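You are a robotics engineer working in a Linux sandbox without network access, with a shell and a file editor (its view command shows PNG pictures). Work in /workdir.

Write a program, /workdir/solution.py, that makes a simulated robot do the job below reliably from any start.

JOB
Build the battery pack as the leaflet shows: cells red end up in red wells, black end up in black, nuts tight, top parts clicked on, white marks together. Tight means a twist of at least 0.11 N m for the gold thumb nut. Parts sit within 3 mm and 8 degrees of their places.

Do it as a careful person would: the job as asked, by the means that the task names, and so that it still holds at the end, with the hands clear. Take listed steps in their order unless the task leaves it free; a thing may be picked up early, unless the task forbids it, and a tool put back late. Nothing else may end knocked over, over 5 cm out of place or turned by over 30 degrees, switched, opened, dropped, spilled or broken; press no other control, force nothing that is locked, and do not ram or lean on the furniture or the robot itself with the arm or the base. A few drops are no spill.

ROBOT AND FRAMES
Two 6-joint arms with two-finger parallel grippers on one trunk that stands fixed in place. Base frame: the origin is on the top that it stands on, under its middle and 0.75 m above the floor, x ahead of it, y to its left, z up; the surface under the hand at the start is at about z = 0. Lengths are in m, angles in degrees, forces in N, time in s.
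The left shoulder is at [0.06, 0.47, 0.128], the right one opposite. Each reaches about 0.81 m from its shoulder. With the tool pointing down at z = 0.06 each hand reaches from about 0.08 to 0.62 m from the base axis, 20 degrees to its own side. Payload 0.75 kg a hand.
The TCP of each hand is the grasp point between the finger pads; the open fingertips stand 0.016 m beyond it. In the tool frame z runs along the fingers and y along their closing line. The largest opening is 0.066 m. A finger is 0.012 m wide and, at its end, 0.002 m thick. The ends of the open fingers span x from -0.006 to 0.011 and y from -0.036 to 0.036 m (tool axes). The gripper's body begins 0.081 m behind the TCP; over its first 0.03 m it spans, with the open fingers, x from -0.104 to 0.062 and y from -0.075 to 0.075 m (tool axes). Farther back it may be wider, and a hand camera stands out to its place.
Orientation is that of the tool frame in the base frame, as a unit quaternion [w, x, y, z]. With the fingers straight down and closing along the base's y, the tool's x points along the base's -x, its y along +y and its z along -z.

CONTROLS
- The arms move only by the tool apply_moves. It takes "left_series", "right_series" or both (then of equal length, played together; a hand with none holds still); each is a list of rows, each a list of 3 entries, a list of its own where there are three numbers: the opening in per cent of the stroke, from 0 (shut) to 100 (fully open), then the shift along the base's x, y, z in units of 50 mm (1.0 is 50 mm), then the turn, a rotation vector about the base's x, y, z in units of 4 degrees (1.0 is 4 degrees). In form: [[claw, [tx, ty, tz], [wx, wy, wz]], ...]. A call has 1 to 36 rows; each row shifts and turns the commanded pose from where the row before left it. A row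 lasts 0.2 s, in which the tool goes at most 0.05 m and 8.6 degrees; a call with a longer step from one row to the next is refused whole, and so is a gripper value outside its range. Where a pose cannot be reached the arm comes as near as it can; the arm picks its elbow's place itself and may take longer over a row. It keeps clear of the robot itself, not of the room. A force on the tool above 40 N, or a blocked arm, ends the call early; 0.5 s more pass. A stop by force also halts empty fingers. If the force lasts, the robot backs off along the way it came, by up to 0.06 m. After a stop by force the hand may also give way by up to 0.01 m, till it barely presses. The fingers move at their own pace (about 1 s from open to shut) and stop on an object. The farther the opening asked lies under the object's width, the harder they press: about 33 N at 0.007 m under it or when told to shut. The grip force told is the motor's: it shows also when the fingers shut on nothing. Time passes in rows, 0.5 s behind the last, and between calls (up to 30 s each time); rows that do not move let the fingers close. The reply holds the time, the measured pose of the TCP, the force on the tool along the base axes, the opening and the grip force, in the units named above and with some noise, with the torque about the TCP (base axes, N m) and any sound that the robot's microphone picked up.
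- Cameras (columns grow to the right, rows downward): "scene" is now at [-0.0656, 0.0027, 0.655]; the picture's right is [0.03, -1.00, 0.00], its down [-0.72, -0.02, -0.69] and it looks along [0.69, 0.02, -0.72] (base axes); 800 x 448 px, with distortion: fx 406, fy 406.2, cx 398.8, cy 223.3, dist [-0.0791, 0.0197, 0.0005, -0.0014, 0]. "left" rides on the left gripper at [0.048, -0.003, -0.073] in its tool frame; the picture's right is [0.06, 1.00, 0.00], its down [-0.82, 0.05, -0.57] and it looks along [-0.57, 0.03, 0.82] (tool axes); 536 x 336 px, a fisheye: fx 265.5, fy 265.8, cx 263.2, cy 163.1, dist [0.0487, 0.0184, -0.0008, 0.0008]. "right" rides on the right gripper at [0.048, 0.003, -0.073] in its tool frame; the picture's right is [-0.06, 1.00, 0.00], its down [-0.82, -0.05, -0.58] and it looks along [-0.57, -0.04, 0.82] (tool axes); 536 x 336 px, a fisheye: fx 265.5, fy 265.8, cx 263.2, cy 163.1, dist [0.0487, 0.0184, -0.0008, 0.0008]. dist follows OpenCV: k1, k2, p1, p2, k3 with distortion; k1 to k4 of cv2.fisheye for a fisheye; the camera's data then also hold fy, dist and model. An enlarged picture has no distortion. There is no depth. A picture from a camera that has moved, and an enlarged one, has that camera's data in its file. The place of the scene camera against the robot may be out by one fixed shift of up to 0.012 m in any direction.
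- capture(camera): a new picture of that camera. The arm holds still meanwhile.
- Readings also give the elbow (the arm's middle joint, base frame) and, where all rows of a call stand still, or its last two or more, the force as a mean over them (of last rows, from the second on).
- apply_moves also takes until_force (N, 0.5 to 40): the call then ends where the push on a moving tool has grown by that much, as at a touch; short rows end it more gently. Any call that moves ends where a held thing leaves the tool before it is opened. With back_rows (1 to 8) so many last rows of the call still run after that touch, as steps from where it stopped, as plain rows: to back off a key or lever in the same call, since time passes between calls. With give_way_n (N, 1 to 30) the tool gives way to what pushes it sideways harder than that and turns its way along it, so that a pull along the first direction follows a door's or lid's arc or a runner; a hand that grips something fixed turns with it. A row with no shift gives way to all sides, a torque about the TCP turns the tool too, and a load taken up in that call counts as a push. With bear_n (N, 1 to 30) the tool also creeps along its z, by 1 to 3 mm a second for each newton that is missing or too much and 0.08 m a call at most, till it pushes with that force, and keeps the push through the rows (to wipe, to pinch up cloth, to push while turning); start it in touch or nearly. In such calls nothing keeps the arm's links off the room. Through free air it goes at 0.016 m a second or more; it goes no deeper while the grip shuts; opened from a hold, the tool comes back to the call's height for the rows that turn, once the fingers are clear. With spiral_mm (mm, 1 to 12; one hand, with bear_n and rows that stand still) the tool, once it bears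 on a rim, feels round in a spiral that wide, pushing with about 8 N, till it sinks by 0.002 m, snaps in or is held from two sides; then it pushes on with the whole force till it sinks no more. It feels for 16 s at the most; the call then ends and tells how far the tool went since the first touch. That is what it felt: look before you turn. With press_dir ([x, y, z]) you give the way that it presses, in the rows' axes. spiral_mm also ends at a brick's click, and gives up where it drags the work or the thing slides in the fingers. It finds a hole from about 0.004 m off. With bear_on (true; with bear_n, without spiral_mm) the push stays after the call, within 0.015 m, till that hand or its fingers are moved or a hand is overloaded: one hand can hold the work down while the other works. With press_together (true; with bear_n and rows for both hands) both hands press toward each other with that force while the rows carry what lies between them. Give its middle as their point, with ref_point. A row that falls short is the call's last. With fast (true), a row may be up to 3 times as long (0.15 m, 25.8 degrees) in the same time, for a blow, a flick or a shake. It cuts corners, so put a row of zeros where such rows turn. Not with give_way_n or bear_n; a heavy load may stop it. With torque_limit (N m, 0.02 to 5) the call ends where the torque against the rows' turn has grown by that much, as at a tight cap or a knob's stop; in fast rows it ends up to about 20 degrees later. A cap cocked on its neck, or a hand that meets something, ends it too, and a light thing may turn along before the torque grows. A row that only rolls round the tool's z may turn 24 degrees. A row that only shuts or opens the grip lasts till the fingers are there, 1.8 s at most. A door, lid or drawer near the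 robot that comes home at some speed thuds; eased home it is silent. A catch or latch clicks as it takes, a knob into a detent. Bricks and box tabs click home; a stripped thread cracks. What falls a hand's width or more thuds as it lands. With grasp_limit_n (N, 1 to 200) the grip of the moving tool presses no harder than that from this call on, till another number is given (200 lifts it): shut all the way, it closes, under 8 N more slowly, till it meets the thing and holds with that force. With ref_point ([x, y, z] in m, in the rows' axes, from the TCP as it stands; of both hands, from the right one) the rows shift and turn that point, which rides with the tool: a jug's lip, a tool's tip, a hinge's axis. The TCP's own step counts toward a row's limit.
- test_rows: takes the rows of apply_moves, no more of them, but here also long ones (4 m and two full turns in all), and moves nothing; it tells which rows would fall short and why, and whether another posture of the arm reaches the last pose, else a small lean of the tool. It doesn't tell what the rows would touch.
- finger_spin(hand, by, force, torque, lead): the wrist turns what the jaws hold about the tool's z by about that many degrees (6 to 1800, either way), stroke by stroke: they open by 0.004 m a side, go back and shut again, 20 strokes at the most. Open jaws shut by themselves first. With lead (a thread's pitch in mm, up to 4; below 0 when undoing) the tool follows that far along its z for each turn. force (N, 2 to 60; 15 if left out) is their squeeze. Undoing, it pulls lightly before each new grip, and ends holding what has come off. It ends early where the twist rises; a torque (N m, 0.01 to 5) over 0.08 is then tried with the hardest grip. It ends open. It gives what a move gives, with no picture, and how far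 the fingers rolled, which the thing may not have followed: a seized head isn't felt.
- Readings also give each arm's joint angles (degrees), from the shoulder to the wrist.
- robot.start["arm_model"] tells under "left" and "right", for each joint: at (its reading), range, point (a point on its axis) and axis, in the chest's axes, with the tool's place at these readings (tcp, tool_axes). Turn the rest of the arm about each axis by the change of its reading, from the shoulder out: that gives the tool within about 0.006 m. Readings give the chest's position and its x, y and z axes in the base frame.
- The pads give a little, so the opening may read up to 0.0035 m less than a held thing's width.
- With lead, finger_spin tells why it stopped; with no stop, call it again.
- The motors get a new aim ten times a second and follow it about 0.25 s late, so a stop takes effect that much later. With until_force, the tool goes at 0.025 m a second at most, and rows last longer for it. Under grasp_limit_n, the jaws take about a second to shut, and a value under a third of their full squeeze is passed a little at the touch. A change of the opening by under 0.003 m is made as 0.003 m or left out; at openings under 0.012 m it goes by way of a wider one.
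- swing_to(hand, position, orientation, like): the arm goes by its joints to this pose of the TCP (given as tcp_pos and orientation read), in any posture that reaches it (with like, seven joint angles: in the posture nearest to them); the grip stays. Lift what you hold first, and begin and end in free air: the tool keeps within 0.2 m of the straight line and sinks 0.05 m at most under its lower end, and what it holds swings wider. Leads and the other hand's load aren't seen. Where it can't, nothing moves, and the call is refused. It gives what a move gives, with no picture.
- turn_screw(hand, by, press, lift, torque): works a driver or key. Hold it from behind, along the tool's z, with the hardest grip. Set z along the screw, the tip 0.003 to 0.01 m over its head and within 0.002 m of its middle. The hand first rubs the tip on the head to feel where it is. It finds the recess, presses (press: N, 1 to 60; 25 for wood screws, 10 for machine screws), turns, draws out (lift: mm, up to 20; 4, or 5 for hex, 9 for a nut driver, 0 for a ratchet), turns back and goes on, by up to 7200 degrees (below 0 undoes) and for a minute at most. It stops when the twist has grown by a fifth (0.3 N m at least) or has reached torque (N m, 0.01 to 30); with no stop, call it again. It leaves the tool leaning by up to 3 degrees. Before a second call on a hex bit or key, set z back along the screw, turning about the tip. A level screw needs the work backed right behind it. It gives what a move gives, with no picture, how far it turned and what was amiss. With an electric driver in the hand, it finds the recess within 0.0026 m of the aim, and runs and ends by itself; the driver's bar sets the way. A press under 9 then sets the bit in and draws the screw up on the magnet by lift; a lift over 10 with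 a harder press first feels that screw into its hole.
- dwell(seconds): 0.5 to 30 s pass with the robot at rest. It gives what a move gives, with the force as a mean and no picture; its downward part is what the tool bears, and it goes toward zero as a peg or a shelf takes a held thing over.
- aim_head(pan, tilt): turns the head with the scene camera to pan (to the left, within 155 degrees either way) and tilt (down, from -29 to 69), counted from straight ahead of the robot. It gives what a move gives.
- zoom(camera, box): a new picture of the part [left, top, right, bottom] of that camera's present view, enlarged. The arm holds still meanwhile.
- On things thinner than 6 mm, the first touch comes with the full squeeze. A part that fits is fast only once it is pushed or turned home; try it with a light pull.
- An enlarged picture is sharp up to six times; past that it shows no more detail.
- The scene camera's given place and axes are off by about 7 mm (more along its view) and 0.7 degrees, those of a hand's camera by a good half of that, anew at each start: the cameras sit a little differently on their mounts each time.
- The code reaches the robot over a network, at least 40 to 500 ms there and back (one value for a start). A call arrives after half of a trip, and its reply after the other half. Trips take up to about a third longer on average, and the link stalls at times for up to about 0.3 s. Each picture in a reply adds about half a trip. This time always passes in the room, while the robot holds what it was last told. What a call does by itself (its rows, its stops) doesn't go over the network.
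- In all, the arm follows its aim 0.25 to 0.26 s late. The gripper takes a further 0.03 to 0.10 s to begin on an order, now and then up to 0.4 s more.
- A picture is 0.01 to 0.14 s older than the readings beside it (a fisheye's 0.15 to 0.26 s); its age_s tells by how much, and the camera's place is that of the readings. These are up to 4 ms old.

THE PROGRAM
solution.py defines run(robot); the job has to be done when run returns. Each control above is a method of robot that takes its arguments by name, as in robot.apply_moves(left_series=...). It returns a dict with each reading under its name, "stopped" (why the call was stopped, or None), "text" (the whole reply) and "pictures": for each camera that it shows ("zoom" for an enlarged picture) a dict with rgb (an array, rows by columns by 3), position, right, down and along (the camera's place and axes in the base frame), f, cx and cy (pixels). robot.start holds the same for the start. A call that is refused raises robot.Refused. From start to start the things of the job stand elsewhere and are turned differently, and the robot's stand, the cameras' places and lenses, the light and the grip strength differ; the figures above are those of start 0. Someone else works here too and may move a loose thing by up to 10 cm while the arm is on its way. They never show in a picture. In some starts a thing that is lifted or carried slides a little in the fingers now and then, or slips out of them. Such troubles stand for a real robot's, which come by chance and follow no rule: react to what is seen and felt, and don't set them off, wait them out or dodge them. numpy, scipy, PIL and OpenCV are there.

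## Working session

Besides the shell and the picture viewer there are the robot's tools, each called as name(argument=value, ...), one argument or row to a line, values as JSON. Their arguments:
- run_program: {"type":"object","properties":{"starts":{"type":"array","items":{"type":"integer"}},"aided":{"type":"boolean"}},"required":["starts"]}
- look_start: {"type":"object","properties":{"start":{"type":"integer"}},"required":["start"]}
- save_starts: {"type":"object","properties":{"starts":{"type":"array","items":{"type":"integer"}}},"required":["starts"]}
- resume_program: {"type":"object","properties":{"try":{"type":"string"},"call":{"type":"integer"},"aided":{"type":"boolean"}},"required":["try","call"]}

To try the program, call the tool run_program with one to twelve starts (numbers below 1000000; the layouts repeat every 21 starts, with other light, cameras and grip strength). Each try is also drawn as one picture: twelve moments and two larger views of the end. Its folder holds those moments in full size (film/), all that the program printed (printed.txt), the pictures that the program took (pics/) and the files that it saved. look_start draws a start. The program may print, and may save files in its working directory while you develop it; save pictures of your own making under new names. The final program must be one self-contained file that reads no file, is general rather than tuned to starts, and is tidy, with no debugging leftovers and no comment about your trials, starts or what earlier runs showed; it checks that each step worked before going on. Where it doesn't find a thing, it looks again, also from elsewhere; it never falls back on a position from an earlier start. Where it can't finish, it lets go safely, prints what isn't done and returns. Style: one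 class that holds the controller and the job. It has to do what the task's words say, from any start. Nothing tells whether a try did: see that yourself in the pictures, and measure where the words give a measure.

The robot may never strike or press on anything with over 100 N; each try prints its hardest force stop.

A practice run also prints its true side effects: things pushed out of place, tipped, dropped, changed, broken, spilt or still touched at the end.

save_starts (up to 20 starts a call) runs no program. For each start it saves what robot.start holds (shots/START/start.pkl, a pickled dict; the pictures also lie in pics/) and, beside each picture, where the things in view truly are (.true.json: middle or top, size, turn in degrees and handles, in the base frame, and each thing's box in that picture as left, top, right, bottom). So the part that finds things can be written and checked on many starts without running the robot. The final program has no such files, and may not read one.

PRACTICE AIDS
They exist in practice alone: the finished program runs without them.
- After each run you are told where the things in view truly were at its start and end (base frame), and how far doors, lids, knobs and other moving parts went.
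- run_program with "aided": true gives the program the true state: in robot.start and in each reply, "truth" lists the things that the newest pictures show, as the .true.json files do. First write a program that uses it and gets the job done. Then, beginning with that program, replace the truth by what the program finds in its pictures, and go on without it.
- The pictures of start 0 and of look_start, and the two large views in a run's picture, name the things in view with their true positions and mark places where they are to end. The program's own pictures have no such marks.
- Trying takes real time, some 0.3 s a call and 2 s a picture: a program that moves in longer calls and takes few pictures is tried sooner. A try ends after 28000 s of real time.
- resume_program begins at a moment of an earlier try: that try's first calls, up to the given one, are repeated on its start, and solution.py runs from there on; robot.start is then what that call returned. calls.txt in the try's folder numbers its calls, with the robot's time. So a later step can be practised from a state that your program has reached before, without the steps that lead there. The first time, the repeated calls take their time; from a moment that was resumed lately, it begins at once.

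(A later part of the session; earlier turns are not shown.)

View /workdir/v/a.png

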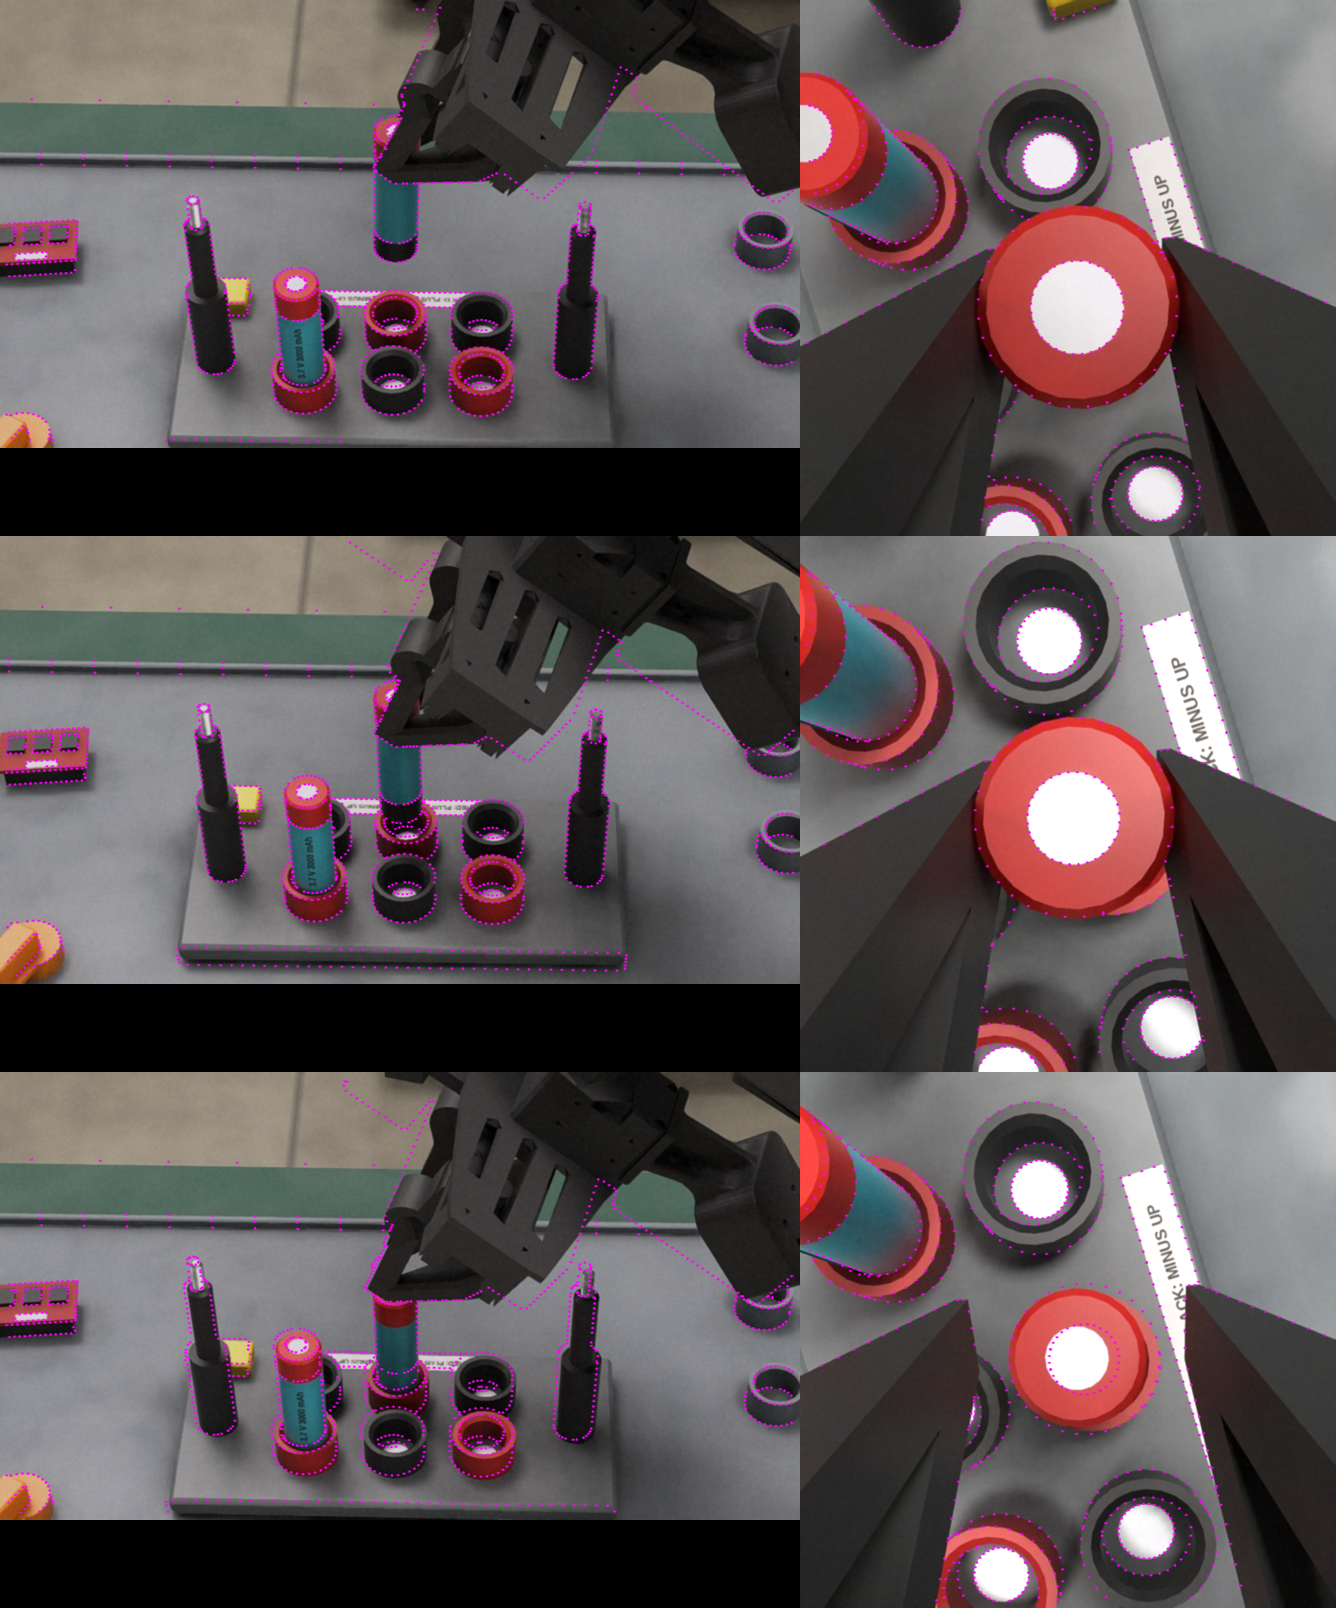

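```bash
cd /workdir; wc -l src/*.py dev/*.py; cat mk.sh; cat src/10_geometry.py src/20_arm.py
```

```text
   297 src/10_geometry.py
   145 src/20_arm.py
   100 src/25_parts.py
   254 src/30_vision.py
    81 src/35_search.py
   339 src/40_class.py
   192 src/45_handling.py
    13 dev/a1.py
    10 dev/a2.py
    28 dev/a3.py
    10 dev/a4.py
    20 dev/a5.py
    13 dev/a6.py
    15 dev/ae.py
    33 dev/ba0.py
    38 dev/ba1.py
    69 dev/ba2.py
    51 dev/base0.py
    22 dev/e1.py
    16 dev/e2.py
    33 dev/e3.py
    17 dev/e4.py
    14 dev/e5.py
    23 dev/e6.py
     3 dev/ed.py
    36 dev/fg.py
    55 dev/fg2.py
    27 dev/kin0.py
    41 dev/lib.py
     9 dev/m1.py
    24 dev/m2.py
     8 dev/m3.py
    46 dev/models.py
     8 dev/ov.py
     8 dev/r1.py
     9 dev/r2.py
    23 dev/t1.py
    33 dev/t2.py
    15 dev/t3.py
    17 dev/t4.py
    18 dev/t5.py
    47 dev/wrap.py
    27 dev/x1.py
  2287 total
#!/bin/bash
# mk.sh [extra dev files...]
cd /workdir; python3 - "$@" <<'P'
import sys,glob
t=''
for f in sorted(glob.glob('src/*.py')):
    s=open(f).read()
    t+=('\n\n' if t and s.startswith('# ---') else '')+s
for f in sys.argv[1:]: t+=open(f).read()
compile(t,'solution.py','exec'); open('solution.py','w').write(t); print(t.count('\n'),'lines')
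P
"""Builds the six-cell battery pack with two arms, guided by models of the parts fitted to the pictures.

Lengths are in mm and angles in degrees; a pose is a 4 x 4 matrix.
"""
import itertools
from types import SimpleNamespace as Record

import cv2
import numpy as np
from scipy.linalg import block_diag
from scipy.spatial import ConvexHull
from scipy.spatial.transform import Rotation

norm, inverse = np.linalg.norm, np.linalg.inv
X, Y, Z = np.eye(3)


# ---------------------------------------------------------------- geometry

def unit(v):
    return v / (norm(v, axis=-1, keepdims=True) + 1e-12)


def turn(vector):
    """The rotation matrix of a rotation vector in degrees."""
    return cv2.Rodrigues(np.radians(np.asarray(vector, float)))[0]


def turn_vector(R):
    return Rotation.from_matrix(R).as_rotvec(degrees=True)


def pose(p=(0, 0, 0), R=None):
    T = np.eye(4)
    T[:3, 3] = p
    if R is not None:
        T[:3, :3] = R
    return T


def place(T, points):
    """Points carried by a pose, or by each pose of a stack."""
    shift = T[..., None, :3, 3] if T.ndim > 2 else T[:3, 3]
    return np.asarray(points, float) @ np.swapaxes(T[..., :3, :3], -1, -2) + shift


def hinge(axis, degrees, at=(0, 0, 0)):
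    """The poses at a point that are turned by one or many angles about axis 0, 1 or 2."""
    a = np.radians(degrees)
    T = np.tile(pose(at), np.shape(a) + (1, 1))
    i, j = (axis + 1) % 3, (axis + 2) % 3
    T[..., i, i] = T[..., j, j] = np.cos(a)
    T[..., j, i], T[..., i, j] = np.sin(a), -np.sin(a)
    return T


def shifted(T, by):
    return pose(by) @ T


def about(point, vector):
    """The motion that turns about a point."""
    R = turn(vector)
    return pose(point - R @ point, R)


def angle(a, b):
    return np.degrees(np.arccos(np.clip(unit(a) @ unit(b), -1, 1)))


def wrap(degrees, period=360):
    return (degrees + period / 2) % period - period / 2


def heading(v):
    return np.degrees(np.arctan2(v[1], v[0]))


def turn_onto(a, b):
    """The rotation vector that takes direction a to direction b."""
    return unit(np.cross(a, b)) * angle(a, b)


def twist_between(A, B):
    """The shift and the rotation vector that take pose A to pose B."""
    return np.r_[B[:3, 3] - A[:3, 3], turn_vector(B[:3, :3] @ A[:3, :3].T)]


def twisted(T, twist):
    return pose(T[:3, 3] + twist[:3], turn(twist[3:]) @ T[:3, :3])


def between(A, B, share):
    return twisted(A, share * twist_between(A, B))


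def apart(A, B):
    """The distance and the angle between two poses."""
    return norm(twist_between(A, B).reshape(2, 3), axis=1)


def tool(azimuth, lean):
    """A tool orientation whose fingers close level and lean from straight down toward an azimuth."""
    return turn(azimuth * Z) @ turn(-lean * Y) @ np.diag([-1.0, 1, -1])


def around(centre, half):
    """The corners of a box about a point."""
    return np.array(centre) + np.array(list(itertools.product((-1, 1), repeat=3))) * half


def ramp(value, low, high):
    return np.clip((value - low) / (high - low), 0, 1)


# ---------------------------------------------------------------- solids

RED, ORANGE, GOLD, YELLOW, GREEN, TEAL, BLUE, WHITE, BLACK, GREY, STEEL, MAT, ANY = range(13)
BRIGHTNESS = np.array([1, 1, 1, 1, 1, 1, 1, 2.2, 0.25, 1, 1, 1, 1])


def box(colour, x, y, z, half_x, half_y):
    """A box about x, y that spans the pair of heights z."""
    return 'box', (x - half_x, y - half_y, z[0], x + half_x, y + half_y, z[1], colour)


def tube(colour, x, y, z, radius, bore=0):
    """An upright cylinder or tube about x, y that spans the pair of heights z."""
    return 'tube', (x, y, z[0], z[1], radius, bore, colour)


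def hull(colour, corners):
    return 'hull', (np.array(corners, float), colour)


def frame(colour, x, y, z, half_x, half_y, wall):
    """The four walls of a rectangular socket."""
    return ([box(colour, x + s * (half_x - wall / 2), y, z, wall / 2, half_y) for s in (-1, 1)]
            + [box(colour, x, y + s * (half_y - wall / 2), z, half_x, wall / 2) for s in (-1, 1)])


def solid(*pieces):
    """A shape made of boxes, tubes and convex hulls, with points and tangents along its edges."""
    shape = Record(boxes=np.array([p for k, p in pieces if k == 'box'], float).reshape(-1, 7),
                   tubes=np.array([p for k, p in pieces if k == 'tube'], float).reshape(-1, 7), hulls=[])
    lines, points, tangents = [], [], []
    for b in shape.boxes:
        corners = np.array(list(itertools.product(*zip(b[:3], b[3:6]))))
        lines += [corners[[i, i | bit]] for i in range(8) for bit in (1, 2, 4) if not i & bit]
    for corners, colour in (p for k, p in pieces if k == 'hull'):
        faces = ConvexHull(corners)
        shape.hulls.append((np.unique(faces.equations.round(6), axis=0), colour))
        lines += [corners[list(pair)] for pair in
                  sorted({pair for face in faces.simplices for pair in itertools.combinations(sorted(face), 2)})]
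    for a, b in lines:
        n = int(np.clip(norm(b - a) / 2.37, 2, 40))
        points.append(a + np.outer((np.arange(n) + 0.7) / (n + 0.4), b - a))
        tangents.append(np.tile(unit(b - a), (n, 1)))
    a = np.linspace(0, 2 * np.pi, 32, endpoint=False)
    for x, y, low, high, radius, bore, _ in shape.tubes:
        for r, z in itertools.product((radius, bore) if bore else (radius,), (low, high)):
            points.append(np.c_[x + r * np.cos(a), y + r * np.sin(a), z + 0 * a])
            tangents.append(np.c_[-np.sin(a), np.cos(a), 0 * a])
    shape.points, shape.tangents = np.vstack(points), np.vstack(tangents)
    shape.low, shape.high = shape.points.min(0), shape.points.max(0)
    shape.middle, shape.radius = (shape.low + shape.high) / 2, norm(shape.high - shape.low) / 2
    return shape


def thinned(points, spacing):
    return points[np.unique(points // spacing, axis=0, return_index=True)[1]]


def skin(shape, spacing):
    """Points spread over the surface of a shape made of boxes."""
    points = []
    for b in shape.boxes:
        lines = [np.linspace(low, high, int((high - low) / spacing) + 2) for low, high in zip(b[:3], b[3:6])]
        grid = np.stack(np.meshgrid(*lines), -1).reshape(-1, 3)
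        points.append(grid[((grid == b[:3]) | (grid == b[3:6])).any(1)])
    return np.vstack(points)


def body(shape, T, **more):
    return Record(shape=shape, T=T, **more)


def middle(thing):
    return place(thing.T, thing.shape.middle)


def gaps(points, bodies, within=40):
    """How far each point lies from the nearest of the bodies, up to a limit."""
    flat = points.reshape(-1, 3)
    nearest = np.full(len(flat), float(within))
    low, high = flat.min(0), flat.max(0)
    for thing in bodies:
        if norm(middle(thing) - np.clip(middle(thing), low, high)) < thing.shape.radius + within:
            local = place(inverse(thing.T), flat)
            near = np.flatnonzero(((local > thing.shape.low - within) & (local < thing.shape.high + within)).all(1))
            nearest[near] = np.minimum(nearest[near], distance_to(thing.shape, local[near]))
    return nearest.reshape(points.shape[:-1])


def outline(shape, eye):
    """The shape's edge points and tangents, with the flanks of its cylinders as seen from the eye."""
    points, tangents = [shape.points], [shape.tangents]
    share = np.linspace(0.08, 0.92, 12)
    for x, y, low, high, radius, _, _ in shape.tubes:
        distance = np.hypot(eye[0] - x, eye[1] - y)
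        if distance > radius and high - low > 2:
            for side in (-1, 1):
                a = np.arctan2(eye[1] - y, eye[0] - x) + side * np.arccos(radius / distance)
                foot = [x + 1.002 * radius * np.cos(a), y + 1.002 * radius * np.sin(a), low]
                points.append(foot + np.outer(share * (high - low), Z))
                tangents.append(np.tile(Z, (len(share), 1)))
    return np.vstack(points), np.vstack(tangents)


def distance_to(shape, points):
    """How far points in the shape's frame lie outside it."""
    nearest = np.full(len(points), np.inf)
    for b in shape.boxes:
        beyond = np.maximum(b[:3] - points, points - b[3:6])
        nearest = np.minimum(nearest, norm(np.maximum(beyond, 0), axis=1) + np.minimum(beyond.max(1), 0))
    for x, y, low, high, radius, bore, _ in shape.tubes:
        out = np.hypot(points[:, 0] - x, points[:, 1] - y)
        side = np.maximum(out - radius, bore - out) if bore else out - radius
        end = np.maximum(low - points[:, 2], points[:, 2] - high)
        outside = np.hypot(np.maximum(side, 0), np.maximum(end, 0))
        nearest = np.minimum(nearest, outside + np.minimum(np.maximum(side, end), 0))
    for planes, _ in shape.hulls:
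        nearest = np.minimum(nearest, (points @ planes[:, :3].T + planes[:, 3]).max(1))
    return nearest


def cast_shape(shape, eye, rays):
    """Depth, colour and normal where rays from the eye first meet the shape, all in its own frame."""
    rays = np.where(np.abs(rays) < 1e-9, 1e-9, rays)
    depth, colour, normal = np.full(len(rays), np.inf), np.full(len(rays), ANY), np.zeros(rays.shape)
    rows = np.arange(len(rays))

    def take(t, colours, normals_of):
        k = t.argmin(1)
        hit = t[rows, k] < depth
        depth[hit], colour[hit] = t[rows, k][hit], colours[k[hit]]
        normal[hit] = normals_of(rows[hit], k[hit])

    if len(shape.boxes):
        a, b = ((shape.boxes[:, i:i + 3] - eye) / rays[:, None] for i in (0, 3))
        enter, leave = np.minimum(a, b), np.maximum(a, b).min(2)
        first = enter.max(2)
        take(np.where((first < leave) & (first > 0), first, np.inf), shape.boxes[:, 6],
             lambda i, k: -np.sign(rays[i]) * np.eye(3)[enter[i, k].argmax(1)])
    if len(shape.tubes):
        t = shape.tubes
        off = eye[:2] - t[:, :2]
        flat = (rays[:, :2] ** 2).sum(1)[:, None]
        nearest = -(rays[:, :2] @ off.T) / flat
        miss = (off ** 2).sum(1) - nearest ** 2 * flat
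        outer, inner = (np.sqrt(np.maximum(t[:, i] ** 2 - miss, 0) / flat) for i in (4, 5))
        a, b = ((t[:, i] - eye[2]) / rays[:, 2:] for i in (2, 3))
        cap = np.minimum(a, b)
        first, leave = np.maximum(cap, nearest - outer), np.minimum(np.maximum(a, b), nearest + outer)
        in_bore = np.abs(first - nearest) < inner
        first = np.where(in_bore, nearest + inner, first)

        def tube_normals(i, k):
            wall = unit(off[k] + first[i, k, None] * rays[i, :2]) * np.where(in_bore[i, k], -1, 1)[:, None]
            return np.where((first[i, k] == cap[i, k])[:, None], -np.sign(rays[i]) * Z, np.c_[wall, 0 * i])

        take(np.where((first < leave) & (first > 0), first, np.inf), t[:, 6], tube_normals)
    for planes, paint in shape.hulls:
        slope = rays @ planes[:, :3].T
        cross = -(planes[:, :3] @ eye + planes[:, 3]) / np.where(slope == 0, 1e-12, slope)
        enter = np.where(slope < 0, cross, -np.inf)
        first, leave = enter.max(1), np.where(slope < 0, np.inf, cross).min(1)
        take(np.where((first < leave) & (first > 0), first, np.inf)[:, None], np.array([paint]),
             lambda i, k: planes[enter[i].argmax(1), :3])
    return depth, colour, normal


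def cast(bodies, eye, rays):
    """Depth, colour, normal and index of the body that each unit ray from the eye meets first."""
    depth, colour = np.full(len(rays), np.inf), np.full(len(rays), ANY)
    normal, which = np.zeros(rays.shape), np.full(len(rays), -1)
    for index, thing in enumerate(bodies):
        to_middle = middle(thing) - eye
        near = np.flatnonzero(to_middle @ to_middle - (rays @ to_middle) ** 2 < thing.shape.radius ** 2)
        if len(near):
            d, c, n = cast_shape(thing.shape, place(inverse(thing.T), eye), rays[near] @ thing.T[:3, :3])
            front = d < depth[near]
            i = near[front]
            depth[i], colour[i], normal[i], which[i] = d[front], c[front], n[front] @ thing.T[:3, :3].T, index
    return depth, colour, normal, which


# ---------------------------------------------------------------- the arms

UPPER_ARM, FOREARM, HAND = np.array([59.55, 0, 300]), 300, 200
JOINT_LOW = np.array([-170, -100, 17, -150, 8, -168])
JOINT_HIGH = np.array([170, 66, 165, 150, 120, 168])
JOINT_AXES = (2, 1, 1, 2, 1, 2)
FRICTION = np.array([0.12, 0.55, 0.25, 0.08, 0.1, 0.1])
STIFFNESS = np.radians([43, 265, 227, 78, 37, 10.4]) * 1000
LINK_WEIGHTS = np.array([[0, 0, 0], [1, 0.3, 0.4], [0, 0.7, 0], [0, 0, 0.4], [0, 0, 0.2], [0, 0, 0]])
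PASSING_ERROR = np.repeat([0.8, 0.2], 3)
ERROR_SPREAD = np.r_[0.8, 0.8, 0.8, 2.5, 2.5, 2.5,    # joint offsets
                     10, 10, 2,                       # place of the shoulder
                     [0.4] * 6,                       # sag that the motors do not sense
                     1, 1,                            # lengths of the upper arm and the forearm
                     [0.7] * 3, [0.4] * 3,            # place of the fingers on the wrist
                     PASSING_ERROR]                   # what holds only near the present pose
FULL_OPENING = 66
TIP = np.array([3.0, 0, 16])
BLOCKED = 1000.0


def joint_frames(shoulder, q):
    """The frames of the six joints and of the tool, for one or many sets of joint angles."""
    frames = [hinge(2, q[..., 0], shoulder)]
    for k, (axis, at) in enumerate([(1, 0 * Z), (1, UPPER_ARM), (2, FOREARM * Z), (1, 0 * Z), (2, 0 * Z)], 1):
        frames.append(frames[-1] @ hinge(axis, q[..., k], at))
    return frames + [frames[-1] @ pose(HAND * Z)]


def tool_pose(shoulder, q):
    return joint_frames(shoulder, q)[-1]


def joint_angles(shoulder, T):
    """The joint angles for one or many tool poses; a pose too far off gives an elbow angle out of range."""
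    wrist = T[..., :3, 3] - HAND * T[..., :3, 2] - shoulder
    upper, kink = norm(UPPER_ARM), np.arctan2(UPPER_ARM[0], UPPER_ARM[2])
    bend = np.arccos(np.clip(((wrist ** 2).sum(-1) - upper ** 2 - FOREARM ** 2) / (2 * upper * FOREARM), -1, 1))
    waist = np.arctan2(wrist[..., 1], wrist[..., 0])
    lift = (np.arctan2(norm(wrist[..., :2], axis=-1), wrist[..., 2]) - kink
            - np.arctan2(FOREARM * np.sin(bend), upper + FOREARM * np.cos(bend)))
    forearm = hinge(2, np.degrees(waist)) @ hinge(1, np.degrees(lift + bend + kink))
    M = np.swapaxes(forearm, -1, -2) @ T
    return np.degrees(np.stack([waist, lift, bend + kink, np.arctan2(M[..., 1, 2], M[..., 0, 2]),
                                np.arccos(np.clip(M[..., 2, 2], -1, 1)), np.arctan2(M[..., 2, 1], -M[..., 2, 0])], -1))


def joint_room(q):
    return np.minimum(q - JOINT_LOW, JOINT_HIGH - q).min(-1)


def jacobian(shoulder, q, point=None):
    """The shift of a point (the TCP if none is given) and the turn of the tool for one degree of each joint."""
    *frames, T = joint_frames(shoulder, q)
    axes = np.array([F[:3, axis] for F, axis in zip(frames, JOINT_AXES)])
    levers = (T[:3, 3] if point is None else point) - np.array([F[:3, 3] for F in frames])
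    return np.vstack([np.radians(np.cross(axes, levers)).T, axes.T])


def sag(q):
    """How far each joint hangs behind its command under the weight of the arm."""
    frames = joint_frames(0 * Z, q)
    axes = np.array([F[:3, axis] for F, axis in zip(frames, JOINT_AXES)])
    links = np.array([frames[1][:3, :3] @ unit(UPPER_ARM), frames[2][:3, 2], frames[6][:3, 2]])
    return (LINK_WEIGHTS * (axes @ np.cross(links, Z).T)).sum(1)


def error_map(arm, read):
    """How the true pose of a hand moves with each of the arm's unknown errors (see ERROR_SPREAD)."""
    q = read + arm.errors[:6]
    frames, J = joint_frames(arm.shoulder, q), jacobian(arm.shoulder, q)
    stretch = np.vstack([np.c_[frames[1][:3, 2], frames[2][:3, 2]], np.zeros((3, 2))])
    R = frames[-1][:3, :3]
    return np.hstack([J, np.eye(6)[:, :3], J * sag(q), stretch, block_diag(R, R), np.eye(6)])


def true_pose(arm, read):
    """Where a hand truly is at these joint readings, by what is known of the arm's errors."""
    return twisted(tool_pose(arm.shoulder, read + arm.errors[:6]), error_map(arm, read)[:, 6:] @ arm.errors[6:])


def reading_for(arm, T):
    """The joint readings at which a hand truly is at a pose."""
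    wanted = joint_angles(arm.base, T)
    read = wanted - arm.errors[:6]
    for _ in range(2):
        read = read + wrap(wanted - joint_angles(arm.base, true_pose(arm, read)))
    return read


def finger(side, sections):
    return hull(BLACK, [(x, side * y, z) for z, xs, ys in sections for x in xs for y in ys])


FINGER_SECTIONS = [(16, (-2, 8), (0, 1.6)), (-30, (-19.2, 16.9), (4.8, 22.3)), (-80, (-28, 28), (8, 32))]
FINGERTIPS = [solid(finger(side, FINGER_SECTIONS[:2])) for side in (1, -1)]
FINGER_ROOTS = [solid(finger(side, FINGER_SECTIONS[1:])) for side in (1, -1)]
PALM = solid(box(BLACK, 4, 0, (-110, -81), 30, 75), box(BLACK, 50, 0, (-95, -66), 14, 14),
             box(BLACK, -5, 0, (-150, -110), 32, 27), box(BLACK, -72, 0, (-156, -100), 34, 24))
PALM_CORNERS = PALM.points[ConvexHull(PALM.points).vertices]
LINKS = [(1, solid(box(BLACK, 0, 0, (60, 300), 20, 20), box(BLACK, 30, 0, (275, 325), 52, 46))),
         (2, solid(box(BLACK, 0, 0, (-20, 70), 22, 54), box(BLACK, 0, 0, (70, 200), 20, 26))),
         (3, solid(box(BLACK, 0, 0, (-110, 15), 24, 32))),
         (4, solid(box(BLACK, 0, 0, (-15, 60), 24, 38)))]

for piece, least, ample in ([(tip, 0.4, 3) for tip in FINGERTIPS] + [(root, 1.5, 10) for root in FINGER_ROOTS]
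                            + [(PALM, 4, 20)] + [(link, 6, 35) for _, link in LINKS]):
    piece.least, piece.ample, piece.probes = least, ample, thinned(piece.points, ample / 2 + 1)


def arm_bodies(base, T, opening):
    """The two fingertips, the roots of the fingers, the palm and the links of an arm whose hand is at T."""
    frames = joint_frames(base, joint_angles(base, T))
    jaws = [T @ pose(side * opening / 2 * Y) for side in (1, -1, 1, -1)]
    return ([body(shape, jaw) for shape, jaw in zip(FINGERTIPS + FINGER_ROOTS, jaws)] + [body(PALM, T)]
            + [body(shape, frames[k]) for k, shape in LINKS])


def crowding(movers, obstacles):
    """A cost that grows as moving bodies come near the obstacles, and is BLOCKED where they come too near."""
    cost = 0
    for mover in movers:
        shape, centre = mover.shape, middle(mover)
        near = [thing for thing, distance in zip(obstacles.bodies, norm(obstacles.middles - centre, axis=1) - obstacles.radii)
                if distance < shape.radius + shape.ample]
        gap = min(gaps(place(mover.T, shape.probes), near, shape.ample).min(),
                  gaps(obstacles.points, [mover], shape.ample).min())
        cost += BLOCKED if gap < shape.least else 4 * ((shape.ample - gap) / (shape.ample - shape.least)) ** 2
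    return cost


def obstacle_set(bodies):
    return Record(bodies=bodies, middles=np.array([middle(thing) for thing in bodies]),
                  radii=np.array([thing.shape.radius for thing in bodies]),
                  points=thinned(np.vstack([place(thing.T, thing.shape.points) for thing in bodies]), 4))


def posture_cost(arm, T):
    """How ill each of many hand poses suits an arm; BLOCKED where it is out of reach or below the bench."""
    q = joint_angles(arm.base, T) - arm.errors[:6]
    room = np.minimum(joint_room(q), q[..., 2] - 28)
    lowest = place(T, PALM_CORNERS)[..., 2].min(-1)
    cost = (3 * ramp(room, 25, 3) ** 2 + 0.4 * (1 + T[..., 2, 2]) / 0.3 + 0.3 * (q[..., 5] / 150) ** 2
            + 0.3 * (q[..., 3] / 90) ** 2 + 4 * ramp(lowest, 30, 9) ** 2)
    return np.where((room > 3) & (lowest > 9) & (np.abs(q[..., 0]) < 100), cost, BLOCKED)
```

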